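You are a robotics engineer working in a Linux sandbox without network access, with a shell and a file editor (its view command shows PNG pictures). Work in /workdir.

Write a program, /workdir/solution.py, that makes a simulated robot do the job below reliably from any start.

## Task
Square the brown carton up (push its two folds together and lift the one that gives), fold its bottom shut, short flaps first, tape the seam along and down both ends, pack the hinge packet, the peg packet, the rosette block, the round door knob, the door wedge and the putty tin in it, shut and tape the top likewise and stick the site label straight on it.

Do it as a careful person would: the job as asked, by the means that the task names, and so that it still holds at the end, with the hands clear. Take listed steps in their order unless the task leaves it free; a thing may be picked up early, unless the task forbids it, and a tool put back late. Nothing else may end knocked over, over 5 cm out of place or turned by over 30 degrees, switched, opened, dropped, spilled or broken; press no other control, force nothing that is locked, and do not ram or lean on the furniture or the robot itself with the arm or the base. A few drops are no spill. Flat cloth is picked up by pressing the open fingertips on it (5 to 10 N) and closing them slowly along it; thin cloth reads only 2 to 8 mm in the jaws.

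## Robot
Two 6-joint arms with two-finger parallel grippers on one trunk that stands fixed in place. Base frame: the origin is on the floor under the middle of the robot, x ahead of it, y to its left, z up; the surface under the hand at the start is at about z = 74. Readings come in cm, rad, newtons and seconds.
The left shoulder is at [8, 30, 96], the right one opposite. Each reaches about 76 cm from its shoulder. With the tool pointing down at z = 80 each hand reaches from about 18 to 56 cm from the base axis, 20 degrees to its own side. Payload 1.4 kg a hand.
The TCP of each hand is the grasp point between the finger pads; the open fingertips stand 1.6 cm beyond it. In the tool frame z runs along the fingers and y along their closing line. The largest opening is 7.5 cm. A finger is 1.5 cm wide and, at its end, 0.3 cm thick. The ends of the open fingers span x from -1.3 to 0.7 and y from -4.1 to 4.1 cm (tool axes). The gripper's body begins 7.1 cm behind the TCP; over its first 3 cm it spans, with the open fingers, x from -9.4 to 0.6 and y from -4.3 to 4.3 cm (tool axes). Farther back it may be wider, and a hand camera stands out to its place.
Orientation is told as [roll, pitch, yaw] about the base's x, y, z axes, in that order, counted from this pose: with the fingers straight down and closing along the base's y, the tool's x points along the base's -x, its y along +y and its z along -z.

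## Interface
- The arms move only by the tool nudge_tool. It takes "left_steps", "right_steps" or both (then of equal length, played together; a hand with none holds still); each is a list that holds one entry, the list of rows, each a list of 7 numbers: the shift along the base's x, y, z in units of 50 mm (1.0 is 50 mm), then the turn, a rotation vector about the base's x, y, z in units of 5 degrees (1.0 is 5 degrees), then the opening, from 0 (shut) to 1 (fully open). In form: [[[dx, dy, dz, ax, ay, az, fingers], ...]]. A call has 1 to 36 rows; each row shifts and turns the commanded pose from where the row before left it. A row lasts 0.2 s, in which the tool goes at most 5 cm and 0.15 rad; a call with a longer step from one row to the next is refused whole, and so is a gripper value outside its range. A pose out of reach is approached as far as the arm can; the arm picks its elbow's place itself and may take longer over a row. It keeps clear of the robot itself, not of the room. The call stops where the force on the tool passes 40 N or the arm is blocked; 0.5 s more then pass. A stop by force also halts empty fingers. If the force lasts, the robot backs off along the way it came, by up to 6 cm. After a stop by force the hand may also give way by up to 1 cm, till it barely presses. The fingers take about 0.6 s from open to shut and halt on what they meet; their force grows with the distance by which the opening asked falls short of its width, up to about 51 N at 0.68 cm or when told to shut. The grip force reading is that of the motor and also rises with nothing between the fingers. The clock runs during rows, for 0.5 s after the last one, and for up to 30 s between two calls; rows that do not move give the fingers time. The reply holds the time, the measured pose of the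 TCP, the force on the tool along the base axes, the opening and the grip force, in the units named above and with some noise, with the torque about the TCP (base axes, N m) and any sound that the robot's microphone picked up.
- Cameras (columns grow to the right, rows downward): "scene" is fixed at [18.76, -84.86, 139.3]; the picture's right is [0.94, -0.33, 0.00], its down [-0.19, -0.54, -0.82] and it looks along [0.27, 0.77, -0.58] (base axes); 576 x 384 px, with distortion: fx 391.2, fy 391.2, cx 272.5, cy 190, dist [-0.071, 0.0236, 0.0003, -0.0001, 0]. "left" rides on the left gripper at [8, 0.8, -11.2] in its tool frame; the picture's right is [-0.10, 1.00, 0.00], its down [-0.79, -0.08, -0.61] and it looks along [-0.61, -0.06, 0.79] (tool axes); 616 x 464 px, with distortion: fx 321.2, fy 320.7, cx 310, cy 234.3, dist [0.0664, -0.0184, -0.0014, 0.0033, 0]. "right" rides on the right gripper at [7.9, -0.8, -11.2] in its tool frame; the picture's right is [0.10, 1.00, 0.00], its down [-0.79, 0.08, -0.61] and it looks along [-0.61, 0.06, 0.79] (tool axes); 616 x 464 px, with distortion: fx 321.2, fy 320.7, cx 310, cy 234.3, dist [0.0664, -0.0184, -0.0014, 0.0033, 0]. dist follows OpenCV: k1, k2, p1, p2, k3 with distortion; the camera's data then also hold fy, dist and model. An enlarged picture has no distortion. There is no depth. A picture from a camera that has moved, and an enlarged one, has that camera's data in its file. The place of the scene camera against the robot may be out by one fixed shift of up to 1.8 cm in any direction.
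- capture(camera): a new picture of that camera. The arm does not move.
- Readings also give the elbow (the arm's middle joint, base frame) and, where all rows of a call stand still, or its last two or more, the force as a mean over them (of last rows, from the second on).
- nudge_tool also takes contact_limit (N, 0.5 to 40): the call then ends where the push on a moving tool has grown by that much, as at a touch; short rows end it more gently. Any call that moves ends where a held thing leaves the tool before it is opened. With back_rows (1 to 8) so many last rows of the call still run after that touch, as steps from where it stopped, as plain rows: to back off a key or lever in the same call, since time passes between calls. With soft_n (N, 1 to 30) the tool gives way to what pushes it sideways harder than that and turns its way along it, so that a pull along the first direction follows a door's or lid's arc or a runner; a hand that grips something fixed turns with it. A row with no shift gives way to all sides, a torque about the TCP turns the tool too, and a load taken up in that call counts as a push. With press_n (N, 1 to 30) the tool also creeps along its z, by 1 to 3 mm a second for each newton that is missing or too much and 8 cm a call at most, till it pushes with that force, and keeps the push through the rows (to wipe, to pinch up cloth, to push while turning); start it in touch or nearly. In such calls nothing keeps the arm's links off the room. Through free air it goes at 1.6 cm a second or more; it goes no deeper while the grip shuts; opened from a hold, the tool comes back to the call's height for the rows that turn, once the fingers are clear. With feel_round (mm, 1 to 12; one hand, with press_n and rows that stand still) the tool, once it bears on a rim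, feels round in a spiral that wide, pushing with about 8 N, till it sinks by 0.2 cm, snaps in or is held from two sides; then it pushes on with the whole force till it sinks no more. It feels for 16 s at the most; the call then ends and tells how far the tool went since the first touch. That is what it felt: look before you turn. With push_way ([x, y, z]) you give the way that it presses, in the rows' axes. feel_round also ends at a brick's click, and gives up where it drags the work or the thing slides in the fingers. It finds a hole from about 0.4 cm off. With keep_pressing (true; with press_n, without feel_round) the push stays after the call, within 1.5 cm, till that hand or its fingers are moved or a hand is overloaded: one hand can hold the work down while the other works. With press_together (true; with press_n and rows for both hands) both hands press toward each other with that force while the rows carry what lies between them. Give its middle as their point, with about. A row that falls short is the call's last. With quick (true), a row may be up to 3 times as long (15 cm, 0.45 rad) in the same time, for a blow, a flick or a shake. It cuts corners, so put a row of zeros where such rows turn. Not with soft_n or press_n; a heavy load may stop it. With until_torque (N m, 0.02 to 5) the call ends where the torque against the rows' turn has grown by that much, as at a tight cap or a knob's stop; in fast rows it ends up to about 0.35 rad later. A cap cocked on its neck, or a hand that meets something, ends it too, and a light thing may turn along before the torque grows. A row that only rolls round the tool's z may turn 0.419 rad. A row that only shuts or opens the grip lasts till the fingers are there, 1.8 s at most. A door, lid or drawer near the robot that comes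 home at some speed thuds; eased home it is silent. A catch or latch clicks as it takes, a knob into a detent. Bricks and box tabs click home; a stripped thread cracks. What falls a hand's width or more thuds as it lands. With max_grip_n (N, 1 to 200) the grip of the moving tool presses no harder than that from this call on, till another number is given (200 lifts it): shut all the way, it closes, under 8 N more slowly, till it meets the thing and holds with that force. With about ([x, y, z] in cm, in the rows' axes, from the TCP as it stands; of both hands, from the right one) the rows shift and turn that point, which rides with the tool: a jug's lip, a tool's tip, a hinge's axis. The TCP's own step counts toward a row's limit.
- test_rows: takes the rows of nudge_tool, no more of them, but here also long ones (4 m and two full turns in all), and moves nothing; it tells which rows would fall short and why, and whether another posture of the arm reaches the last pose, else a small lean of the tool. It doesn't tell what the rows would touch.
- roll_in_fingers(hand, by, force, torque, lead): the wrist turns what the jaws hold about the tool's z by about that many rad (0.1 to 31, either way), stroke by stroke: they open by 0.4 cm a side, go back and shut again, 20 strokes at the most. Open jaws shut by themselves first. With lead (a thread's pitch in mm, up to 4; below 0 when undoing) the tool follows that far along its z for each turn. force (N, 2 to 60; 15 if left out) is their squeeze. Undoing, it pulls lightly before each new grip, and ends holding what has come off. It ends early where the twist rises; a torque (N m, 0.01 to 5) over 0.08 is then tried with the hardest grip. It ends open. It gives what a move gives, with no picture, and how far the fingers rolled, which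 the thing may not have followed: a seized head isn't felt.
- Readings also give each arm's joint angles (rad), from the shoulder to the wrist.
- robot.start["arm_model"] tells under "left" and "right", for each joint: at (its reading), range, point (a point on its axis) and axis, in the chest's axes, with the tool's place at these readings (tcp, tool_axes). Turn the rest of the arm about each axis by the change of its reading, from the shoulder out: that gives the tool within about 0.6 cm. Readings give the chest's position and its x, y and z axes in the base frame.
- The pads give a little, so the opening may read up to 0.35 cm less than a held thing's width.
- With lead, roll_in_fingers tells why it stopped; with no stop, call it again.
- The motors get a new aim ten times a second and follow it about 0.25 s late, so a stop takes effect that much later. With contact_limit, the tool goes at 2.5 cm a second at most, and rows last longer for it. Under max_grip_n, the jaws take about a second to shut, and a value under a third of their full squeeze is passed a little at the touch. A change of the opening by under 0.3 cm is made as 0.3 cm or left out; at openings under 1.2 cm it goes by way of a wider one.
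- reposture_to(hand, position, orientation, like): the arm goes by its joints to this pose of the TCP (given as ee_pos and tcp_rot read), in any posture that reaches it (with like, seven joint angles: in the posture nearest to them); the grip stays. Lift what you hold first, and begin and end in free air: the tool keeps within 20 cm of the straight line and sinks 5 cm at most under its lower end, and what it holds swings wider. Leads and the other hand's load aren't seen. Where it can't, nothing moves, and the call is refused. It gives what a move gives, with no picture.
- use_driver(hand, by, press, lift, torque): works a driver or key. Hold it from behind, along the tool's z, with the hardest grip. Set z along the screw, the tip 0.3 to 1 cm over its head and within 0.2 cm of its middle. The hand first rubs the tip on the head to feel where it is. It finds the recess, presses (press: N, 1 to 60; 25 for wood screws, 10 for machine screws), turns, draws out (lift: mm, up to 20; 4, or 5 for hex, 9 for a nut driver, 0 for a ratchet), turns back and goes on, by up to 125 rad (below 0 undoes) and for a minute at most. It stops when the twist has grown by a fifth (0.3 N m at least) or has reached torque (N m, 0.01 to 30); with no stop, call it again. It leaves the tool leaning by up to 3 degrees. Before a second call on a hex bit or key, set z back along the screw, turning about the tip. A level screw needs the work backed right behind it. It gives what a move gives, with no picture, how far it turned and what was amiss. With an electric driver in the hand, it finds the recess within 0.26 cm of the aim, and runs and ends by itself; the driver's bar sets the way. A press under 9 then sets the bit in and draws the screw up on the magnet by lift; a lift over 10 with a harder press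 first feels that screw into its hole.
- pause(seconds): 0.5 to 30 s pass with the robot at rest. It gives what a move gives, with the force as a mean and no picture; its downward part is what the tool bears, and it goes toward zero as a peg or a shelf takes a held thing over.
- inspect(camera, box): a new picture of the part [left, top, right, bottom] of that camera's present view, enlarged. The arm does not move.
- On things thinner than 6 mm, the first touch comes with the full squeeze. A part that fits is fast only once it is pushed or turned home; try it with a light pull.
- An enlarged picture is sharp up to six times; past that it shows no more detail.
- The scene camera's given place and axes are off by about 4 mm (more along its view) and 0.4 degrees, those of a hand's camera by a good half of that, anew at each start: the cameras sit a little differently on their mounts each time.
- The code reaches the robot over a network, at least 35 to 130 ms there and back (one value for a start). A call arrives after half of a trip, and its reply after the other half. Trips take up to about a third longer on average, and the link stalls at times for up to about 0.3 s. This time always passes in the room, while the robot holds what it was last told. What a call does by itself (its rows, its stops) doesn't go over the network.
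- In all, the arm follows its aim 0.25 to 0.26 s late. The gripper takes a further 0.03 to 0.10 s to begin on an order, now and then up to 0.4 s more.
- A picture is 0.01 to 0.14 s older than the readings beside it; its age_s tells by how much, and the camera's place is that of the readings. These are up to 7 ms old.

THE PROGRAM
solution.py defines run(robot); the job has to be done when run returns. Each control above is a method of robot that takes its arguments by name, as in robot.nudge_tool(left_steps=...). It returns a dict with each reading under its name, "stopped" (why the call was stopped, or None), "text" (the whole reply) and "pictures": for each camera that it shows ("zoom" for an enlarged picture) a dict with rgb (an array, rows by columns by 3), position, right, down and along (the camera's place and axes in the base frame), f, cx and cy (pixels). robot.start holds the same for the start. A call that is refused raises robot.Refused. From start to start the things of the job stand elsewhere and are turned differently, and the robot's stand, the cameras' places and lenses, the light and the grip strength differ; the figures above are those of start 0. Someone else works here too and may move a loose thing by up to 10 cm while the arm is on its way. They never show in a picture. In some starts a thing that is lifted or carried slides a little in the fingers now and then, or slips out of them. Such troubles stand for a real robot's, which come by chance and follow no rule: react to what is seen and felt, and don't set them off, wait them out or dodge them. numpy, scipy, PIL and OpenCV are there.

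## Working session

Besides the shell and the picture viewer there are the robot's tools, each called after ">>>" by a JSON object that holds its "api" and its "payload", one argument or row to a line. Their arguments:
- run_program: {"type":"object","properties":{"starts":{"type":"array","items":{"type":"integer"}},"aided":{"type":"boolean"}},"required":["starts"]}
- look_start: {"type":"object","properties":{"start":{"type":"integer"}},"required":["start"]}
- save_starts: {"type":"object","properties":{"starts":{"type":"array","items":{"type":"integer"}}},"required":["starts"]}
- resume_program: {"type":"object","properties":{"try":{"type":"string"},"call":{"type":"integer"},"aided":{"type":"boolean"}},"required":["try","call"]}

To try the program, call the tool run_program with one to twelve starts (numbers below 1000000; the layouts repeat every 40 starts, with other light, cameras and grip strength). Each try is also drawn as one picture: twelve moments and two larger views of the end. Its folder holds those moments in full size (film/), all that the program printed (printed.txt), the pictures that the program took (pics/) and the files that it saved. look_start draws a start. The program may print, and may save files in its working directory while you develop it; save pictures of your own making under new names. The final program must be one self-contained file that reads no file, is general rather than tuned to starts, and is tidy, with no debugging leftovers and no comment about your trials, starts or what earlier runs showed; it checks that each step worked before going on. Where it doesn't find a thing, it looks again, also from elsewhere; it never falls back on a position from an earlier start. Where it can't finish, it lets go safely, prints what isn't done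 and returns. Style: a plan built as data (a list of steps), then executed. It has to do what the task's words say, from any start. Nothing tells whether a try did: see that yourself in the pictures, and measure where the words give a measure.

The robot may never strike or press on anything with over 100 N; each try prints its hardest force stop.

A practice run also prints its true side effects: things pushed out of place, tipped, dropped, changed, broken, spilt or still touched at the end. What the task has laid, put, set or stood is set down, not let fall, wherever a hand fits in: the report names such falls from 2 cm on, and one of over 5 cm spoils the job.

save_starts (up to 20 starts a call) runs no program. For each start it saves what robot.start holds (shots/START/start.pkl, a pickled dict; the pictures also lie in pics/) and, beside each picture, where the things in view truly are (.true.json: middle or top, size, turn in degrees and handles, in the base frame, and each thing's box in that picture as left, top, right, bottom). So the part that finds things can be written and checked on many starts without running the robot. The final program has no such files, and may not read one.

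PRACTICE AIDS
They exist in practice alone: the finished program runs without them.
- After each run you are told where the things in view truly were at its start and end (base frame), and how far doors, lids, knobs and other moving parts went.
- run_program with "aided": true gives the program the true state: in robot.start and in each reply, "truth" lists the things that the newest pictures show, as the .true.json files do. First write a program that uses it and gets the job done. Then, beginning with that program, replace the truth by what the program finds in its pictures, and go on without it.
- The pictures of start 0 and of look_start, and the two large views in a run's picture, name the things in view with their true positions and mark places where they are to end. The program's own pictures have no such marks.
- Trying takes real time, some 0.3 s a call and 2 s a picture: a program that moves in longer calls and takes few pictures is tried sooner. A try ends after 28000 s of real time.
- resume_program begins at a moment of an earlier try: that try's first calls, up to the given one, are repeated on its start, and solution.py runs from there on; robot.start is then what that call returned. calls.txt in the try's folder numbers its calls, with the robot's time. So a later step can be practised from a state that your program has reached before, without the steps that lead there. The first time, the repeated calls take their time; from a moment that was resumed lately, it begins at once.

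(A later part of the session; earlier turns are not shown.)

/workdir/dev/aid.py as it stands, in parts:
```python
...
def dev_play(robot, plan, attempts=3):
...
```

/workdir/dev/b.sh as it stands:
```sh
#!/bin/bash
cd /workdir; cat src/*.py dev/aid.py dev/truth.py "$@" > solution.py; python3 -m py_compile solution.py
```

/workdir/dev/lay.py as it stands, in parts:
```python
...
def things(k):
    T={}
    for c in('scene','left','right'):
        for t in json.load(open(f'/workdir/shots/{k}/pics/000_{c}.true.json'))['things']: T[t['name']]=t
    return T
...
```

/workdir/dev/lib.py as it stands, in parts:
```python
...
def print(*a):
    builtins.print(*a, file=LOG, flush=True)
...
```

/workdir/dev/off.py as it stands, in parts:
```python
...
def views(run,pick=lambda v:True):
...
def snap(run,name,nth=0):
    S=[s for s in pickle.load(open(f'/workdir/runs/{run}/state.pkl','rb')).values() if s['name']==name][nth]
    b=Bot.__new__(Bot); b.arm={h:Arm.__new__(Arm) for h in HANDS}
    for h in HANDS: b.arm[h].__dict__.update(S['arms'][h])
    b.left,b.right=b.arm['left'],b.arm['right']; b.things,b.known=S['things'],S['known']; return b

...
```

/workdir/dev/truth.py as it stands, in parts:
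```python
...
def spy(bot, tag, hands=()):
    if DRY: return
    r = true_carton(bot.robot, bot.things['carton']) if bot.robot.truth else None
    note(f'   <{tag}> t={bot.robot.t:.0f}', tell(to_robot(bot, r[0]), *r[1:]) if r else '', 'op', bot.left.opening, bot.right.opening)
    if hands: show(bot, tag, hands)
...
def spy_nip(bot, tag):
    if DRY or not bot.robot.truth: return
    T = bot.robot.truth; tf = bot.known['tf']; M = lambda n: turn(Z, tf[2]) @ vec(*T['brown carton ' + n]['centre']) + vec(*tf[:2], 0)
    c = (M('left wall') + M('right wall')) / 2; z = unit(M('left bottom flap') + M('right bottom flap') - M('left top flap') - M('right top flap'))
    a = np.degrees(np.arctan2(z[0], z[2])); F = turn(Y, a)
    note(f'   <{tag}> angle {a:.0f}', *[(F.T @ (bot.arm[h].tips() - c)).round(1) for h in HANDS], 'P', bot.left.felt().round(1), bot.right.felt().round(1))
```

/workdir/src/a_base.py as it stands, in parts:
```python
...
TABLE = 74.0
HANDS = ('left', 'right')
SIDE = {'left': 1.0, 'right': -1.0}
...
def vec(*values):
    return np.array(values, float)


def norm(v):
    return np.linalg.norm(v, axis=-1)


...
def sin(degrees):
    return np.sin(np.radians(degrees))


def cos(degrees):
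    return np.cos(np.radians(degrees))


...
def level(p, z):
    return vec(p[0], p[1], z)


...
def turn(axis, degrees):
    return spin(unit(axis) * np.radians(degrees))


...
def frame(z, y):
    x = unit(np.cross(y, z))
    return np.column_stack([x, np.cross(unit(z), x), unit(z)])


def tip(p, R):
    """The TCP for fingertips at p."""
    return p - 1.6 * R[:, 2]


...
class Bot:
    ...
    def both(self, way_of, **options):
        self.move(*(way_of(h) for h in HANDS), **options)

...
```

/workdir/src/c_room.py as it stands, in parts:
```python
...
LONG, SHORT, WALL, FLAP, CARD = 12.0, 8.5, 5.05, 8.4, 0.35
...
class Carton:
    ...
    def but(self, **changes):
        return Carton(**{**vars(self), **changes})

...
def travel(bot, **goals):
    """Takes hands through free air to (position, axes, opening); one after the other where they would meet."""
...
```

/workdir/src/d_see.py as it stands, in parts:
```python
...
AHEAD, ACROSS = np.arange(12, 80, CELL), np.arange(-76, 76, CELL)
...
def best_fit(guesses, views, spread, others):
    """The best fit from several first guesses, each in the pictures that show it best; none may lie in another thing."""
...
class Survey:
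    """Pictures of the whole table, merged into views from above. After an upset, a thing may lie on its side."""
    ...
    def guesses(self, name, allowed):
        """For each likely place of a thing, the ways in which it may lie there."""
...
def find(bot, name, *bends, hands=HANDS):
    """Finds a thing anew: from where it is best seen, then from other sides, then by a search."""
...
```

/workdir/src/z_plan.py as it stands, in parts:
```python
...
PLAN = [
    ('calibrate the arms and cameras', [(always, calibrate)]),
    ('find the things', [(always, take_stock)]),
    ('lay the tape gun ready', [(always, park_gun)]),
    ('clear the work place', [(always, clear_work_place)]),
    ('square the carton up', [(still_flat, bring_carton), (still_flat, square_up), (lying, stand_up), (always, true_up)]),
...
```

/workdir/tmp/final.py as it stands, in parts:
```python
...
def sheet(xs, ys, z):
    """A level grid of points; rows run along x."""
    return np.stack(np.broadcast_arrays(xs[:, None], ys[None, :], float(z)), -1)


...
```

```bash
cd /workdir; for s in 120 124 127 128 131 135 139; do echo "--- $s"; grep -E "TOLD|ways|turn up|<clamped>|FAILED|no grip|no place" runs/119_start$s/log.txt | sed -E "s/'name'.*'size': \[[^]]*\], //; s/'foot_top_z'.*//; s/'centre': //; s/\| [a-z_]+:[0-9]+.*//" | cut -c1-110; done | head -90; echo; grep -A22 "== 2[45] " runs/119_start122/log.txt | cut -c1-170 | tail -32
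```

```text
--- 120
TOLD door wedge  {[56.1, 43.4, 75.5], 'yaw': 47.0, 'tilt': 0, 
   ways door wedge [0.128, 0.066] truth {'yaw': 47.0, 'tilt': 0, 
TOLD rosette block  {[51.9, 46.1, 75.2], 'yaw': 52.0, 'tilt': 0, 
   ways rosette block [0.126, 0.052] truth {'yaw': 52.0, 'tilt': 0, 
--- 124
no place door wedge
TOLD rosette block  {[38.3, 55.5, 75.2], 'yaw': 111.0, 'tilt': 0, 
   ways rosette block [0.119, 0.083] truth {'yaw': 111.0, 'tilt': 0, 
--- 127
TOLD door wedge  {[36.1, 62.5, 75.5], 'yaw': 57.0, 'tilt': 0, 
   ways door wedge [0.131, 0.072] truth {'yaw': 57.0, 'tilt': 0, 
TOLD rosette block  {[30.0, 68.4, 75.2], 'yaw': 109.0, 'tilt': 0, 
   ways rosette block [0.132, 0.082] truth {'yaw': 109.0, 'tilt': 0, 
--- 128
no place door wedge
no place rosette block
--- 131
no place door wedge
no place rosette block
FAILED in 55 return_gun t=1219 call=582 Trouble('the gun has slipped from the fingers')  
FAILED in 55 return_gun t=1308 call=628 Trouble('the right hand cannot reach [47. -7. 85.]')  
FAILED in 55 return_gun t=1328 call=643 Trouble('the right hand cannot reach [47. -7. 85.]')  
FAILED in 55 return_gun t=1350 call=658 Trouble('the right hand cannot reach [47. -7. 85.]')  
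--- 135
no place door wedge
TOLD rosette block  {[42.2, 60.9, 75.2], 'yaw': -178.0, 'tilt': 0, 
   ways rosette block [0.138, 0.076] truth {'yaw': -178.0, 'tilt': 0, 
--- 139
no place door wedge
TOLD rosette block  {[61.8, 27.1, 75.2], 'yaw': -125.0, 'tilt': 0, 
   ways rosette block [0.118, 0.067] truth {'yaw': -125.0, 'tilt': 0, 
FAILED in 34 pack_one t=858 call=445 Trouble('the putty tin has slipped from the fingers')  
   ways putty tin [0.107, 0.07] truth {'yaw': 132.0, 'tilt': 0, 

== 24 lay_gun_by t=489.5 call=231 cpu=0 mb=533
   seen xy=[45.2 -5.1] yaw=5 skew=-1 up=[90 90 90 90] m=0.09[  0.59   0.71 137.53] | err [-0.1 -0.2] 0 sk 1 fl [-6 -4  0  0] lo [0 0 0 0]
   tape left [99 99 99 99 99 99]
   tape right [-53 -43 -55 -48 -57 -61]
   tape left [ 99  99  99 -53 -49 -51 -47 -51 -55 -54 -59 -49 -56 -55 -49 -57  99 -52 -52 -55]
   tape right [-63 -52 -57 -53 -58 -51 -60 -57 -57 -53 -49 -53 -50 -50 -41 -43  99  99  99  99]
== 25 check_strip t=500.0 call=233 cpu=2 mb=533
   <nip> angle -0 [-6.9 11.4 -1.4] [ -4.8 -12.7  -1.7] P [-1.2 -5.2  2.5] [-2.5  5.2  2. ]
   <half> angle 30 [-6.2 11.9 -1.5] [ -5.6 -12.3  -1.5] P [-1.  -6.5  0.9] [-0.7  5.9  0.8]
   <hang> angle 112 [-6.7 12.2 -1.1] [ -6.7 -12.1  -1.6] P [-0.8 -6.1  2.4] [0.1 5.7 1. ]
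   seen xy=[30.9 -1.9] yaw=3 skew=1 up=[ 2 -1 -1  1] m=-0.03[  0.2    0.75 140.42] | err [ 0.2 -1.5] 2 sk -1 fl [ 0 -1  0  0] lo [94 92 90 90] DZ=0.2 TILT=35
   seen xy=[31.  -1.2] yaw=4 skew=1 up=[ 5  1 -3  4] m=-0.10[  0.13   0.76 304.08] | err [ 0.3 -0.7] 2 sk -1 fl [0 0 0 2] lo [90 92 90 90] DZ=-0.0 TILT=35
   seen xy=[30.9 -2.4] yaw=4 skew=1 up=[0 4 2 7] m=-0.09[  0.14   0.78 347.12] | err [ 0.2 -2. ] 3 sk -1 fl [0 0 0 6] lo [94 92 90 90] DZ=0.3 TILT=35
   seen xy=[25.9 -0.5] yaw=3 skew=-1 up=[90 90 90 90] m=-0.16[  0.08   0.74 360.65] | err [-4.7 -0. ] 2 sk 1 fl [-4 -2  0  0] lo [0 0 2 0] DZ=-4.6 TILT=55
   seen xy=[25.   0.6] yaw=0 skew=1 up=[-2  4  4  6] m=-0.11[  0.12   0.78 417.21] | err [-5.7  1.1] -1 sk 3 fl [-96 -88 -86   0] lo [90 90  2 90] DZ=-4.6 TILT=55
   seen xy=[31.2 -1. ] yaw=-0 skew=1 up=[1 1 1 6] m=-0.11[  0.12   0.7  499.68] | err [ 0.5 -0.5] -2 sk -1 fl [0 0 0 5] lo [94 92 90 90] DZ=0.3 TILT=35
   seen xy=[29.  -2.3] yaw=91 skew=1 up=[ 0 -2  1  2] m=-0.20[  0.06   0.63 486.04] | err [-1.6 -1.8] -90 sk 3 fl [-92 -95   0 -89] lo [90 90 90  2] DZ=0.3 TILT=35
   seen xy=[31.1 -1.4] yaw=-0 skew=1 up=[2 3 2 7] m=-0.09[  0.14   0.71 486.95] | err [ 0.5 -0.9] -2 sk -1 fl [0 0 0 6] lo [94 92 90 90] DZ=0.3 TILT=35
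   seen xy=[35.1 -1.2] yaw=-3 skew=1 up=[ 2  0  6 11] m=-0.16[  0.09   0.67 194.25] | err [ 4.4 -0.7] -4 sk -1 fl [ 0  0  0 10] lo [94 92 90 90] DZ=0.3 TILT=35
FAILED in 26 lay_over t=537 call=251 Trouble('the carton is not found')  | require:38 < find:1213 < lay_over:1655
[fail] t=537 l p=[ 38.1  27.  101.7] dp=[ 0.   0.4 -0.3] dR=[1. 1. 2.] P=[ 0.4 -0.3  1.6] op=7.5 q=[ -8   8  90  80  49 -85] lag=[ 0  1 -1  1 -2 -3]
[fail] t=537 r p=[ 22.2 -12.9 106.8] dp=[0.3 0.3 0.2] dR=[ 1. -1.  0.] P=[ 0.2 -0.1 -1.1] op=7.46 q=[ 51 -24 106  67 101  18] lag=[ 0 -1  2 -1  1  1]
   seen xy=[31.  -0.6] yaw=3 skew=1 up=[5 4 3 0] m=-0.04[  0.18   0.76 143.05] | err [ 0.3 -0.1] 1 sk -1 fl [0 4 0 0] lo [94 92 90 90] DZ=0.3 TILT=35
   seen xy=[31.2 -0.5] yaw=2 skew=1 up=[0 0 2 0] m=-0.07[  0.16   0.74 303.41] | err [0.6 0. ] 0 sk -1 fl [ 0  0  0 -1] lo [90 92 90 90] DZ=0.3 TILT=35
   seen xy=[31.3 -0.8] yaw=2 skew=1 up=[1 0 1 5] m=-0.15[  0.09   0.72 443.03] | err [ 0.7 -0.2] 0 sk -1 fl [0 0 0 3] lo [94 92 90 90] DZ=0.2 TILT=35
   seen xy=[25.  -1.9] yaw=6 skew=28 up=[90 90 90 90] m=-0.14[  0.1    0.75 348.61] | err [-5.7 -1.4] 4 sk 30 fl [-4 -2  0  0] lo [0 0 2 0] DZ=-4.7 TILT=55
   seen xy=[25.5 -0.8] yaw=8 skew=1 up=[3 6 4 3] m=-0.12[  0.11   0.76 498.  ] | err [-5.1 -0.3] 6 sk 3 fl [-91 -86 -86   0] lo [90 90  2 90] DZ=-4.7 TILT=55
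   seen xy=[31.6 -1. ] yaw=22 skew=1 up=[ 2 -1  1  4] m=-0.20[  0.05   0.7  406.82] | err [ 1.  -0.5] 21 sk -1 fl [0 0 0 2] lo [94 92 90 90] DZ=0.2 TILT=35
   seen xy=[28.5  0.7] yaw=96 skew=1 up=[ 2  4  2 -3] m=-0.18[  0.07   0.62 554.18] | err [-2.1  1.2] -86 sk 3 fl [-90 -89   0 -93] lo [90 90 90  2] DZ=0.2 TILT=35
```

```bash
cd /workdir; grep -A24 "make_room_for_gun" runs/119_start131/log.txt | cut -c1-200; grep -n "def lay_over" -B30 -A32 src/f_turn.py | cut -c1-170
```

```text
== 54 make_room_for_gun t=1196.3 call=569 cpu=3 mb=498
   seen gun [ 55.  -43.1] 45 m=0.10[ 0.58  0.77 68.67] | err [-0.  0.] -1
   seen gun [ 55.2 -43.2] 46 m=0.09[ 0.51  0.82 36.17] | err [ 0.2 -0. ] -0
   <taken> t=1213  centre err [-0.1  0.3  0. ] rot [-0.  0.  1.]
   !! t=1219 stopped in row 14 (right hand): the held thing left the tool; the commanded pose is now the measured one || stopped in row 14 (right hand): the held thing left the tool; the commanded pos
FAILED in 55 return_gun t=1219 call=582 Trouble('the gun has slipped from the fingers')  | lose:321 < send:301 < send:2568 < move:346 < travel:862 < lay_gun:1748 < return_gun:1798
[fail] t=1219 l p=[ 28.2  23.1 103.6] dp=[0. 0. 0.] dR=[0. 0. 0.] P=[0. 0. 0.] op=7.45 q=[  8 -25 113  65  68 -40] lag=[0 0 0 0 0 0]
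[fail] t=1219 r p=[ 47.6 -18.5  88.8] dp=[0. 0. 0.] dR=[0. 0. 0.] P=[0. 0. 0.] op=0.0 q=[ 19  15 117   9 105  22] lag=[0 0 0 0 0 0]
   seen gun [ 50.2 -11.1] -77 m=0.09[ 0.56  0.77 67.47] | err [1.8 5. ] -89
   seen xy=[41.   2.6] yaw=2 skew=0 up=[90 90 90 90] m=0.07[  0.48   0.62 140.37] | err [ 0.  -0.1] 0 sk -1 fl [-1 -3  0  0] lo [90 90 90 90]
== -1 recover t=1299.3 call=620 cpu=22 mb=498
   seen xy=[41.1  2.6] yaw=2 skew=0 up=[90 90 90 90] m=0.07[  0.5    0.62 143.66] | err [ 0.2 -0. ] 0 sk -1 fl [-1 -3  0  0] lo [90 90 90 90]
== 54 make_room_for_gun t=1302.0 call=623 cpu=1 mb=498
   seen gun [ 50.2 -11.7] -72 m=0.09[ 0.54  0.75 45.85] | err [1.8 4.4] -84
   seen gun [ 50.2 -11.7] -71 m=0.09[ 0.54  0.75 44.55] | err [1.8 4.5] -84
FAILED in 55 return_gun t=1308 call=628 Trouble('the right hand cannot reach [47. -7. 85.]')  | require:38 < solve:358 < solve:2577 < move:338 < travel:862 < approach:1254 < take_gun:1722 < park_gun:1
[fail] t=1308 l p=[ 27.1  22.5 102.9] dp=[ 0.   0.  -0.1] dR=[ 0.  1. -0.] P=[-0.1  0.1  0.7] op=7.45 q=[ 10 -24 114  67  68 -40] lag=[ 0  0 -1 -1 -1  0]
[fail] t=1308 r p=[ 42.8 -14.9  97.9] dp=[ 0.1  0.  -0.5] dR=[-1.  1. -1.] P=[ 0.9 -0.4  2.9] op=7.5 q=[23 30 66 75 90  1] lag=[ 0 -2  1 -1  0  0]
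   seen xy=[40.9  2.5] yaw=2 skew=0 up=[90 90 90 90] m=0.07[  0.48   0.64 143.05] | err [ 0.  -0.1] 0 sk -1 fl [-1 -3  0  0] lo [90 90 90 90]
== -1 recover t=1320.1 call=635 cpu=2 mb=498
   seen xy=[40.9  2.5] yaw=1 skew=0 up=[90 90 90 90] m=0.07[  0.45   0.64 143.07] | err [-0.  -0.1] -0 sk -1 fl [-1 -3  0  0] lo [90 90 90 90]
== 54 make_room_for_gun t=1322.7 call=638 cpu=2 mb=498
   seen gun [ 50.2 -11.8] -72 m=0.09[ 0.52  0.76 44.48] | err [1.8 4.4] -84
   seen gun [ 50.2 -11.7] -72 m=0.09[ 0.52  0.76 44.5 ] | err [1.8 4.4] -84
FAILED in 55 return_gun t=1328 call=643 Trouble('the right hand cannot reach [47. -7. 85.]')  | require:38 < solve:358 < solve:2577 < move:338 < travel:862 < approach:1254 < take_gun:1722 < park_gun:1
[fail] t=1328 l p=[ 26.7  22.3 103.1] dp=[-0.2 -0.1  0.1] dR=[-0.  0. -0.] P=[ 0.5  0.4 -0.2] op=7.45 q=[ 11 -25 114  67  68 -39] lag=[ 0 -1  1  1  0  0]
[fail] t=1328 r p=[ 42.4 -15.   98.2] dp=[-0.2 -0.1 -0.3] dR=[-0.  0. -0.] P=[ 0.3 -0.6  1.6] op=7.5 q=[22 29 67 75 90  0] lag=[ 0 -1  0  0  0  1]
   seen xy=[40.9  2.6] yaw=2 skew=0 up=[90 90 90 90] m=0.07[  0.48   0.64 143.03] | err [ 0.  -0.1] 0 sk -1 fl [-1 -3  0  0] lo [90 90 90 90]
== -1 recover t=1341.0 call=650 cpu=2 mb=498
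   seen xy=[41.   2.7] yaw=2 skew=0 up=[90 90 90 90] m=0.07[  0.51   0.64 143.02] | err [0.1 0. ] 0 sk -1 fl [-1 -3  0  0] lo [90 90 90 90]
== 54 make_room_for_gun t=1343.7 call=653 cpu=2 mb=498
   seen gun [ 50.1 -11.8] -71 m=0.09[ 0.51  0.76 46.65] | err [1.7 4.3] -84
   seen gun [ 50.2 -11.7] -72 m=0.08[ 0.49  0.75 45.84] | err [1.8 4.4] -84
FAILED in 55 return_gun t=1350 call=658 Trouble('the right hand cannot reach [47. -7. 85.]')  | require:38 < solve:358 < solve:2577 < move:338 < travel:862 < approach:1254 < take_gun:1722 < park_gun:1
[fail] t=1350 l p=[ 27.   22.6 103.3] dp=[0.  0.1 0.2] dR=[ 0. -1. -0.] P=[ 0.6 -0.9 -2. ] op=7.45 q=[ 10 -25 114  67  68 -40] lag=[ 0  0 -1  1 -1  0]
[fail] t=1350 r p=[ 42.5 -15.2  98. ] dp=[-0.1 -0.3 -0.5] dR=[-1.  1. -0.] P=[ 0.5 -0.1  3.1] op=7.5 q=[22 29 67 75 90  0] lag=[ 0 -2  1  0  0  1]
GAVE UP put the tape gun back Trouble('the right hand cannot reach [47. -7. 85.]')
17-
18-    travel(bot, **{h: stage(h, 0, away=1.6, up=5)[:3] for h in HANDS})
19-    bot.both(lambda h: [stage(h, 0, away=1.6), stage(h, 0)], step=2)
20-    count = int(abs(degrees) / 10) + 4
21-    bot.both(lambda h: [stage(h, share, 1.5) for share in line(0, 1, count + 1)[1:]], step=1.5, rest=1)
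22-    spy(bot, 'swivel')
23-    bot.both(lambda h: [stage(h, 1, away=1.5), stage(h, 1, away=2, up=5)], step=2)
24-    bot.things['carton'] = box.but(place=place, yaw=box.yaw + degrees)
25-    find(bot, 'carton')
26-
27-
28-def swap_ends(bot):
29-    """From now on the carton counts as straight when it has been turned end for end."""
30-    bot.things['carton'] = bot.things['carton'].but(yaw=bot.things['carton'].yaw - 180)
31-
32-
33-def set_straight(bot):
34-    """Turns and slides the shut carton till it stands straight at the taping place."""
35-    place = taping_place(bot)
36-    for _ in range(5):
37-        box = bot.things['carton']
38-        if abs(box.yaw) < 11 and norm(box.place - place) < 4:
39-            return
40-        if box.yaw < -100:
41-            swivel(bot, SHORT, 8, box.yaw + 180, -80 - box.yaw, place)
42-        else:
43-            swivel(bot, LONG, 5.5, box.yaw + 90, -box.yaw, place)
44-    raise Trouble('the carton does not come to stand straight')
45-
46-
47:def lay_over(bot):
48-    """Lays the carton on its far wall. Two fingertips nip it by the near edges of its end walls and lift it,
49-    so that it swings round between them till its open end faces the robot."""
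50-    box = bot.things['carton']
51-    goal = box.but(place=vec(max(43, bot.known['work place'][0] - 1), -1, TABLE), yaw=0.0, pitch=90.0)
52-    nip = vec(-5.6, 0, -1.9)
53-    start, end = (at.centre + at.axes @ nip for at in (box, goal))
54-
55-    def stage(hand, share, height, push=0.0, away=0.0):
56-        F = turn(Z, box.yaw * (1 - share))
57-        out, ahead = F @ Y * SIDE[hand], F @ turn(Y, 35 + 35 * share) @ X
58-        R = frame(ahead * cos(40) - out * sin(40), SIDE[hand] * (ahead * sin(40) + out * cos(40)))
59-        return tip(level(start + (end - start) * share, height) + out * (LONG + CARD + 0.25 + away), R), R, 0, -push * out
60-
61-    travel(bot, **{h: stage(h, 0, start[2] + 2, away=3)[:3] for h in HANDS})
62-    bot.both(lambda h: [stage(h, 0, start[2], away=0.8)], settle=2)
63-    bot.both(lambda h: [stage(h, 0, start[2]), stage(h, 0, start[2], 8.5)], step=0.6)
64-    spy_nip(bot, 'nip')
65-    bot.both(lambda h: [stage(h, 0.5, TABLE + 17.5, 8.5)], step=1)
66-    spy_nip(bot, 'half')
67-    bot.both(lambda h: [stage(h, 1, TABLE + 21, 8.5)], step=0.5, rest=6)
68-    spy_nip(bot, 'hang')
69-    bot.both(lambda h: [stage(h, 1, end[2] - 0.5, 8.5), stage(h, 1, end[2] - 0.5), stage(h, 1, end[2], away=1.5)], step=0.6)
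70-    bot.both(lambda h: [stage(h, 1, end[2] + 4, away=3)])
71-    bot.things['carton'] = goal.but(pitch=-90.0, skew=-box.skew, upper=box.lower, lower=[90] * 4)
72-    find(bot, 'carton')
```

```bash
cd /workdir; ls runs/119_start122/film/ | head -30; sed -n '232,243p' runs/119_start122/calls.txt | cut -c1-150; grep "lay_over" runs/119_start122/lag.txt | cut -c1-190; grep -h -A3 "<nip>" runs/119_start1*/log.txt runs/117_start*/log.txt | grep -E "<hang>|seen" | cut -c1-150
```

```text
00_0s.png
01_32s.png
02_92s.png
03_119s.png
04_148s.png
05_186s.png
06_225s.png
07_282s.png
08_355s.png
09_444s.png
10_567s.png
11_721s.png
232 494.8 s nudge_tool
233 500.0 s nudge_tool
234 500.0 s capture
235 500.1 s capture
236 506.3 s nudge_tool
237 507.1 s nudge_tool
238 508.1 s nudge_tool
239 509.0 s nudge_tool
240 510.8 s nudge_tool
241 513.0 s nudge_tool
242 516.8 s nudge_tool
243 521.1 s nudge_tool
240 t=510.8 lay_over left dp=3.4 dR=7.4 [ 1.7  0.7 -1.8 -3.2 -4.5  2.1] [ 32.   8. 152. -54.  74.  23.] [-2.0, 8.7, 1.0] 
240 t=510.8 lay_over right dp=3.1 dR=7.3 [ 1.9 -0.1  1.2 -0.1 -5.5  1.6] [ -1.   8. 149. -29.  38.  -4.] [2.5, -8.3, 0.9] 
241 t=513.0 lay_over left dp=2.8 dR=7.5 [ 1.3  1.2 -2.1 -0.4 -6.4  0.6] [ 21.   1. 131.  -8.  57.  21.] [-4.5, 6.7, -0.6] 
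241 t=513.0 lay_over right dp=2.5 dR=6.0 [ 1.9  0.6 -0.8  0.6 -4.6  1.9] [  5.   4. 126.  11.  45.   3.] [-2.6, -6.3, -1.7] 
242 t=516.8 lay_over left dp=2.9 dR=8.0 [ 1.2  1.  -1.9 -0.2 -7.3  0.4] [ 14.  12. 105.  29.  47.  15.] [-4.4, 6.7, -1.5] 
   <hang> angle 103 [-6.4 12.4 -0.4] [ -6.5 -12.   -0.7] P [-0.5 -7.1  1.7] [0.3 7.  0.4]
   seen xy=[40.6 -0.8] yaw=-1 skew=2 up=[ 6  0 -1 -1] m=0.10[  0.53   0.83 179.63] | err [-0.1  0.1] 1 sk -0 fl [ 6  0  0 -1] lo [90 93 90 90]
   <hang> angle 112 [-6.7 12.2 -1.1] [ -6.7 -12.1  -1.6] P [-0.8 -6.1  2.4] [0.1 5.7 1. ]
   seen xy=[30.9 -1.9] yaw=3 skew=1 up=[ 2 -1 -1  1] m=-0.03[  0.2    0.75 140.42] | err [ 0.2 -1.5] 2 sk -1 fl [ 0 -1  0  0] lo [94 92 90 90] DZ=0.2 
   <hang> angle 105 [-6.  12.3 -0.4] [ -6.3 -12.   -0.6] P [-0.3 -7.1  1.7] [-0.2  5.   2.4]
   seen xy=[40.   0.2] yaw=-2 skew=1 up=[ 1  2 -3 -4] m=0.07[  0.36   0.78 179.96] | err [-0.1  1.2] -1 sk -1 fl [ 1  2  0 -3] lo [90 93 90 90] DZ=-0.
   <hang> angle 101 [-5.5 12.3  0.1] [ -6.1 -11.9  -0.4] P [-0.1 -6.3  1.3] [0.1 6.3 1.2]
   seen xy=[41.8 -1.3] yaw=-1 skew=4 up=[-2 -1 -2 -2] m=0.10[  0.52   0.89 200.77] | err [ 0.  -0.3] 0 sk 2 fl [-2 -1  0 -2] lo [90 93 90 90] DZ=-0.4 
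   <hang> angle 90 [-5.8 12.4 -0.3] [ -6.3 -12.1  -0.3] P [-0.4 -6.7  2. ] [ 0.7  8.4 -0.7]
   seen xy=[41.5 -0.7] yaw=0 skew=2 up=[1 0 0 1] m=0.09[  0.49   0.78 188.  ] | err [-0.1  0.3] 1 sk -0 fl [1 0 0 1] lo [94 90 90 90]
   <hang> angle 94 [-5.4 12.3 -0.1] [ -6.1 -12.   -0.5] P [-0.7 -6.5  2.2] [ 0.9  7.4 -0.1]
   seen xy=[42.  -0.8] yaw=-1 skew=1 up=[ 0 -1 -4 -5] m=0.10[  0.58   0.82 173.29] | err [0. 0.] 0 sk -1 fl [ 0 -1  0 -4] lo [90 94 90 90] DZ=-0.6 TIL
   <hang> angle 99 [-6.  12.1 -0.7] [ -5.8 -12.4  -0.5] P [-0.2 -7.4  1.4] [ 1.   7.3 -0.2]
   seen xy=[42.5 -0.7] yaw=1 skew=0 up=[-2 -2  0 -2] m=0.10[  0.5    0.86 195.37] | err [-0. -0.] 0 sk -1 fl [-2 -2  0 -2] lo [90 93 90 90]
   <hang> angle 99 [-6.2 12.4 -0.9] [ -6.7 -12.   -0.9] P [-0.4 -6.9  1.9] [-0.   6.8  0.2]
   seen xy=[41.7 -1.1] yaw=-1 skew=1 up=[ 0  0 -1 -4] m=0.11[  0.61   0.86 176.74] | err [-0.1 -0. ] 0 sk -1 fl [ 0  0  0 -3] lo [90 93 90 90]
   <hang> angle 103 [-6.7 12.5 -0.8] [ -7.6 -11.8  -1.3] P [-0.3 -6.6  2.1] [ 0.3  6.7 -0. ]
   seen xy=[41.6 -0.9] yaw=-1 skew=1 up=[ 0  0 -1 -6] m=0.11[  0.67   0.83 175.36] | err [-0.   0.2] -0 sk -1 fl [ 0  0  0 -5] lo [93 90 90 90]
   <hang> angle 110 [-6.  12.2 -0.9] [ -6.9 -12.1  -1.3] P [-0.1 -7.3  2. ] [ 0.6  8.  -0.3]
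   seen xy=[36.8 -0.8] yaw=1 skew=1 up=[-2  2  0 -1] m=0.10[  0.6    0.83 218.1 ] | err [0.1 0.1] 0 sk -1 fl [-2  2  0 -1] lo [94 92 90 90]
   <hang> angle 95 [-5.9 12.  -0.9] [ -5.7 -12.5  -0. ] P [-0.3 -6.6  2.3] [0.6 7.3 0.7]
   seen xy=[42.1 -1. ] yaw=2 skew=1 up=[ 3 -1 -1 -3] m=0.09[  0.48   0.84 178.2 ] | err [ 0.1 -0.3] 1 sk -1 fl [ 3 -1  0 -3] lo [90 93 90 90]
   <hang> angle 94 [-5.6 12.3 -0.6] [ -6.3 -12.1  -0.6] P [ 0.  -7.5  1.7] [0.7 7.3 0.5]
   seen xy=[42. -1.] yaw=1 skew=-0 up=[ 5 -1  0 -4] m=0.07[  0.38   0.77 187.38] | err [-0.2 -0.1] 0 sk -2 fl [ 5 -1  0 -4] lo [90 93 90 90]
   <hang> angle 99 [-6.  12.6 -0.2] [ -6.2 -11.8  -0.7] P [ 0.1 -7.4  1.2] [-0.1  5.4  2.1]
   seen xy=[41.8 -0.6] yaw=-1 skew=1 up=[ 0 -3 -3 -3] m=0.09[  0.42   0.88 198.  ] | err [-0.   0.4] -1 sk -0 fl [ 0 -3  0 -3] lo [90 94 90 90] DZ=-0.
   <hang> angle 99 [-5.6 12.3 -0.7] [ -6.3 -11.8  -0.1] P [ 0.1 -7.5  1.3] [-0.2  5.2  1.6]
   seen xy=[41.5 -0.7] yaw=-0 skew=-0 up=[ 3 -1 -4 -4] m=0.09[  0.56   0.71 168.96] | err [0.  0.2] -0 sk -1 fl [ 3 -1  0 -3] lo [90 95 90 90] DZ=-0.5
   <hang> angle 92 [-5.8 12.2 -0.1] [ -5.7 -12.   -0.4] P [-0.8 -6.2  2.4] [0.6 6.6 1.4]
   seen xy=[42.1 -1. ] yaw=1 skew=2 up=[ 0 -1  0 -3] m=0.09[  0.49   0.82 186.94] | err [-0.  0.] -0 sk -0 fl [ 0 -1  0 -3] lo [90 93 90 90]
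   <hang> angle 98 [-5.7 12.2 -0.2] [ -6.1 -11.9  -0.7] P [-0.6 -6.5  2.3] [-0.3  5.9  1.6]
   seen xy=[41.6 -0.7] yaw=-1 skew=-0 up=[-2 -1 -3  0] m=0.08[  0.38   0.79 190.11] | err [-0.1  0.2] -1 sk -2 fl [-2 -1  0  0] lo [95 90 90 90] DZ=-0
```

```bash
cd /workdir; cat > dev/x10.py <<'E'
def lay_over(bot):
    box = bot.things['carton']
    goal = box.but(place=vec(max(43, bot.known['work place'][0] - 1), -1, TABLE), yaw=0.0, pitch=90.0)
    nip = vec(-5.6, 0, -1.9)
    start, end = (at.centre + at.axes @ nip for at in (box, goal))

    def stage(hand, share, height, push=0.0, away=0.0):
        F = turn(Z, box.yaw * (1 - share))
        out, ahead = F @ Y * SIDE[hand], F @ turn(Y, 35 + 35 * share) @ X
        R = frame(ahead * cos(40) - out * sin(40), SIDE[hand] * (ahead * sin(40) + out * cos(40)))
        return tip(level(start + (end - start) * share, height) + out * (LONG + CARD + 0.25 + away), R), R, 0, -push * out

    travel(bot, **{h: stage(h, 0, start[2] + 2, away=3)[:3] for h in HANDS})
    bot.both(lambda h: [stage(h, 0, start[2], away=0.8)], settle=2)
    bot.both(lambda h: [stage(h, 0, start[2]), stage(h, 0, start[2], 8.5)], step=0.6)
    spy_nip(bot, 'nip')
    bot.both(lambda h: [stage(h, 0.5, TABLE + 17.5, 8.5)], step=1)
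    spy_nip(bot, 'half')
    bot.both(lambda h: [stage(h, 1, TABLE + 21, 8.5)], step=0.5, rest=6)
    spy_nip(bot, 'hang')
    for z in (17, 15.5, end[2] - 0.5 - TABLE):
        bot.both(lambda h: [stage(h, 1, TABLE + z, 8.5)], step=0.6); spy_nip(bot, 'low'); spy(bot, 'low'); bot.robot.capture(camera='scene')
    bot.both(lambda h: [stage(h, 1, end[2] - 0.5), stage(h, 1, end[2], away=1.5)], step=0.6); spy_nip(bot, 'free'); spy(bot, 'free'); bot.robot.capture(camera='scene')
    bot.both(lambda h: [stage(h, 1, end[2] + 4, away=3)]); spy_nip(bot, 'free'); bot.robot.capture(camera='scene')
    bot.things['carton'] = goal.but(pitch=-90.0, skew=-box.skew, upper=box.lower, lower=[90] * 4)
    find(bot, 'carton')
K = [i for i, (aim, _) in enumerate(PLAN) if aim.startswith('turn the carton over')][0]
def run(robot): dev_play(robot, PLAN[:K] + [('over', [(always, lay_over)])], 1)
E
dev/b.sh dev/x10.py
cat > tmp/k5.py <<'E'
import sys; sys.path.insert(0,'dev')
from off import *
V,D=views('119_start131', lambda v: v.tag=='recover'); b=snap('119_start131','FAILED return_gun'); print(len(V), [round(v.t) for v in V])
V=[v for v in V if v.t<1296]; others=[b.things['carton'],b.things['feeder']]
S=Survey(V,True); grid=sheet(AHEAD,ACROSS,TABLE); G=next(iter(S.guesses('gun',norm(grid-vec(50,-16,TABLE))<20)))
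for g in G:
    t,m=best_fit([g],V,[2,2,25],others); print(g.yaw,t.centre,t.yaw,m)
E
timeout 200 python3 tmp/k5.py
```

```text
24 [1232, 1236, 1236, 1240, 1245, 1254, 1260, 1260, 1263, 1263, 1265, 1265, 1270, 1270, 1273, 1273, 1275, 1275, 1299, 1299, 1320, 1320, 1341, 1341]
0 [39.8  2.  76.9] 0 -1.0
90 [44.  -0.6 76.9] 90 -1.0
180 [46.6  3.6 76.9] 180 -1.0
270 [42.4  6.2 76.9] 270 -1.0
```

>>> {"api": "resume_program", "payload": {
  "try": "119_start122",
  "call": 233,
  "aided": true
}}

```text
start 122: the program ran to its end; ended at 535 s after 24 calls; force stops 0; side effects: none; picture: runs/120_start122/film.png
truly, at the start (base frame, cm): brown carton middle [53.5, 19.0, 74.2], turned -90.0 degrees; hinge packet middle [52.1, 36.5, 75.4], turned 106.0 degrees; brown carton inside top [49.0, 19.0, 82.8], turned -90.0 degrees; peg packet middle [42.1, 55.2, 75.7], turned -74.0 degrees; rosette block middle [42.2, 45.8, 75.2], turned -142.0 degrees; round door knob middle [61.7, 38.0, 75.9], turned 159.0 degrees; door wedge middle [55.3, 54.9, 75.5], turned -142.0 degrees; putty tin middle [71.7, 48.9, 75.7], turned 26.0 degrees; site label middle [52.0, -35.0, 81.5], turned -90.0 degrees; brown carton back bottom flap middle [44.1, 2.0, 75.2], turned to 0.0 degrees (shut 90.0, open 0.0); brown carton right bottom flap middle [44.5, -1.5, 74.5], turned to -0.0 degrees (shut 90.0, open 0.0); brown carton left bottom flap middle [44.5, 22.5, 74.9], turned to 0.0 degrees (shut 90.0, open 0.0); brown carton front bottom flap middle [44.1, 19.0, 74.2], turned to 0.0 degrees (shut 90.0, open 0.0); brown carton back wall middle [53.5, 2.0, 75.2], turned to 178.0 degrees (shut 90.0, open 0.0); brown carton left wall middle [53.5, 22.5, 74.9], turned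 to 2.0 degrees (shut 90.0, open 0.0); brown carton left top flap middle [62.5, 22.5, 74.9], turned to 0.0 degrees (shut 90.0, open 0.0)
truly, at the end (base frame, cm): brown carton middle [39.5, -1.9, 74.2], turned 86.0 degrees; hinge packet middle [52.1, 36.5, 75.4], turned 106.0 degrees; peg packet middle [42.1, 55.2, 75.7], turned -74.0 degrees; rosette block middle [42.2, 45.8, 75.2], turned -142.0 degrees; round door knob middle [61.7, 38.0, 75.9], turned 159.0 degrees; door wedge middle [55.3, 54.9, 75.5], turned -142.0 degrees; putty tin middle [71.7, 48.9, 75.7], turned 26.0 degrees; site label middle [52.0, -35.0, 81.5], turned -90.0 degrees; blue tape gun middle [37.1, -49.9, 76.9], turned 25.0 degrees; brown carton left top flap middle [29.7, -13.0, 82.9], turned to 0.0 degrees (shut 90.0, open 0.0); brown carton right top flap middle [31.5, 11.3, 82.8], turned to -0.0 degrees (shut 90.0, open 0.0); brown carton left wall middle [38.6, -13.7, 82.9], turned to 87.9 degrees (shut 90.0, open 0.0); brown carton right wall middle [40.5, 10.6, 82.9], turned to 87.9 degrees (shut 90.0, open 0.0); label feeder middle [54.6, -35.0, 77.7], turned -90.0 degrees; brown carton left bottom flap middle [43.5, -9.8, 82.7], turned to 91.9 degrees (shut 90.0, open 0.0); brown carton right bottom flap middle [44.5, 5.9, 83.0], turned to 93.6 degrees (shut 90.0, open 0.0)
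truly, parts that move: brown carton back bottom flap turns from 90 (shut) to 0 (open) degrees: 0 at the start, -4.5 to 90.5 on the way, 90.3 at the end; brown carton right bottom flap turns from 90 (shut) to 0 (open) degrees: -0 at the start, -1.4 to 164.8 on the way, 93.6 at the end; brown carton left bottom flap turns from 90 (shut) to 0 (open) degrees: 0 at the start, -0.7 to 162.2 on the way, 91.9 at the end; brown carton front bottom flap turns from 90 (shut) to 0 (open) degrees: 0 at the start, -1 to 90.4 on the way, 90.3 at the end; brown carton back wall turns from 90 (shut) to 0 (open) degrees: 178 at the start, 45 to 178 on the way, 92.1 at the end; brown carton left wall turns from 90 (shut) to 0 (open) degrees: 2 at the start, 2 to 135 on the way, 87.9 at the end; brown carton left top flap turns from 90 (shut) to 0 (open) degrees: 0 at the start, 0 to 0 on the way, 0 at the end; brown carton front top flap turns from 90 (shut) to 0 (open) degrees: 0 at the start, 0 to 1.2 on the way, 1.1 at the end
```

```bash
cd /workdir && ls && wc -l src/*.py && cat src/f_turn.py
```

```text
__pycache__
dev
log.txt
pics
rec.txt
runs
shots
solution.py
src
src_old1
src_old2
src_old3
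src_old4
src_old5
start0
tmp
   390 src/a_base.py
   208 src/b_calib.py
   287 src/c_room.py
   136 src/d_fit.py
   241 src/d_see.py
   321 src/e_carton.py
    72 src/f_turn.py
   275 src/g_tape.py
   307 src/h_pack.py
   144 src/i_label.py
    44 src/y_mend.py
    98 src/z_plan.py
  2523 total


# ---------------------------------------------------------------- turning the carton

def swivel(bot, half, lever, first, degrees, place):
    """Turns the shut carton on the table: two fingers push opposite walls, each near one end of its wall."""
    box = bot.things['carton']
    top = box.centre[2] + WALL + CARD

    def stage(hand, share, push=0.0, away=0.0, up=0.0):
        out = turn(Z, first + degrees * share) @ X * SIDE[hand]
        edge = box.place + (place - box.place) * share + out * (half + CARD / 2 + away)
        edge = level(edge + np.cross(Z, out) * lever * np.sign(degrees), top + up)
        offset = edge - vec(6, 30 * SIDE[hand], top)
        R = rpy(0, -np.clip(2 * (norm(offset) - 37), 15, 35) - 1.5 * up, heading(offset))
        return against(edge, -out, R, 2.5), R, 0, -push * out

    travel(bot, **{h: stage(h, 0, away=1.6, up=5)[:3] for h in HANDS})
    bot.both(lambda h: [stage(h, 0, away=1.6), stage(h, 0)], step=2)
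    count = int(abs(degrees) / 10) + 4
    bot.both(lambda h: [stage(h, share, 1.5) for share in line(0, 1, count + 1)[1:]], step=1.5, rest=1)
    spy(bot, 'swivel')
    bot.both(lambda h: [stage(h, 1, away=1.5), stage(h, 1, away=2, up=5)], step=2)
    bot.things['carton'] = box.but(place=place, yaw=box.yaw + degrees)
    find(bot, 'carton')


def swap_ends(bot):
    """From now on the carton counts as straight when it has been turned end for end."""
    bot.things['carton'] = bot.things['carton'].but(yaw=bot.things['carton'].yaw - 180)


def set_straight(bot):
    """Turns and slides the shut carton till it stands straight at the taping place."""
    place = taping_place(bot)
    for _ in range(5):
        box = bot.things['carton']
        if abs(box.yaw) < 11 and norm(box.place - place) < 4:
            return
        if box.yaw < -100:
            swivel(bot, SHORT, 8, box.yaw + 180, -80 - box.yaw, place)
        else:
            swivel(bot, LONG, 5.5, box.yaw + 90, -box.yaw, place)
    raise Trouble('the carton does not come to stand straight')


def lay_over(bot):
    """Lays the carton on its far wall. Two fingertips nip it by the near edges of its end walls and lift it,
    so that it swings round between them till its open end faces the robot."""
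    box = bot.things['carton']
    goal = box.but(place=vec(max(43, bot.known['work place'][0] - 1), -1, TABLE), yaw=0.0, pitch=90.0)
    nip = vec(-5.6, 0, -1.9)
    start, end = (at.centre + at.axes @ nip for at in (box, goal))

    def stage(hand, share, height, push=0.0, away=0.0):
        F = turn(Z, box.yaw * (1 - share))
        out, ahead = F @ Y * SIDE[hand], F @ turn(Y, 35 + 35 * share) @ X
        R = frame(ahead * cos(40) - out * sin(40), SIDE[hand] * (ahead * sin(40) + out * cos(40)))
        return tip(level(start + (end - start) * share, height) + out * (LONG + CARD + 0.25 + away), R), R, 0, -push * out

    travel(bot, **{h: stage(h, 0, start[2] + 2, away=3)[:3] for h in HANDS})
    bot.both(lambda h: [stage(h, 0, start[2], away=0.8)], settle=2)
    bot.both(lambda h: [stage(h, 0, start[2]), stage(h, 0, start[2], 8.5)], step=0.6)
    spy_nip(bot, 'nip')
    bot.both(lambda h: [stage(h, 0.5, TABLE + 17.5, 8.5)], step=1)
    spy_nip(bot, 'half')
    bot.both(lambda h: [stage(h, 1, TABLE + 21, 8.5)], step=0.5, rest=6)
    spy_nip(bot, 'hang')
    bot.both(lambda h: [stage(h, 1, end[2] - 0.5, 8.5), stage(h, 1, end[2] - 0.5), stage(h, 1, end[2], away=1.5)], step=0.6)
    bot.both(lambda h: [stage(h, 1, end[2] + 4, away=3)])
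    bot.things['carton'] = goal.but(pitch=-90.0, skew=-box.skew, upper=box.lower, lower=[90] * 4)
    find(bot, 'carton')
```

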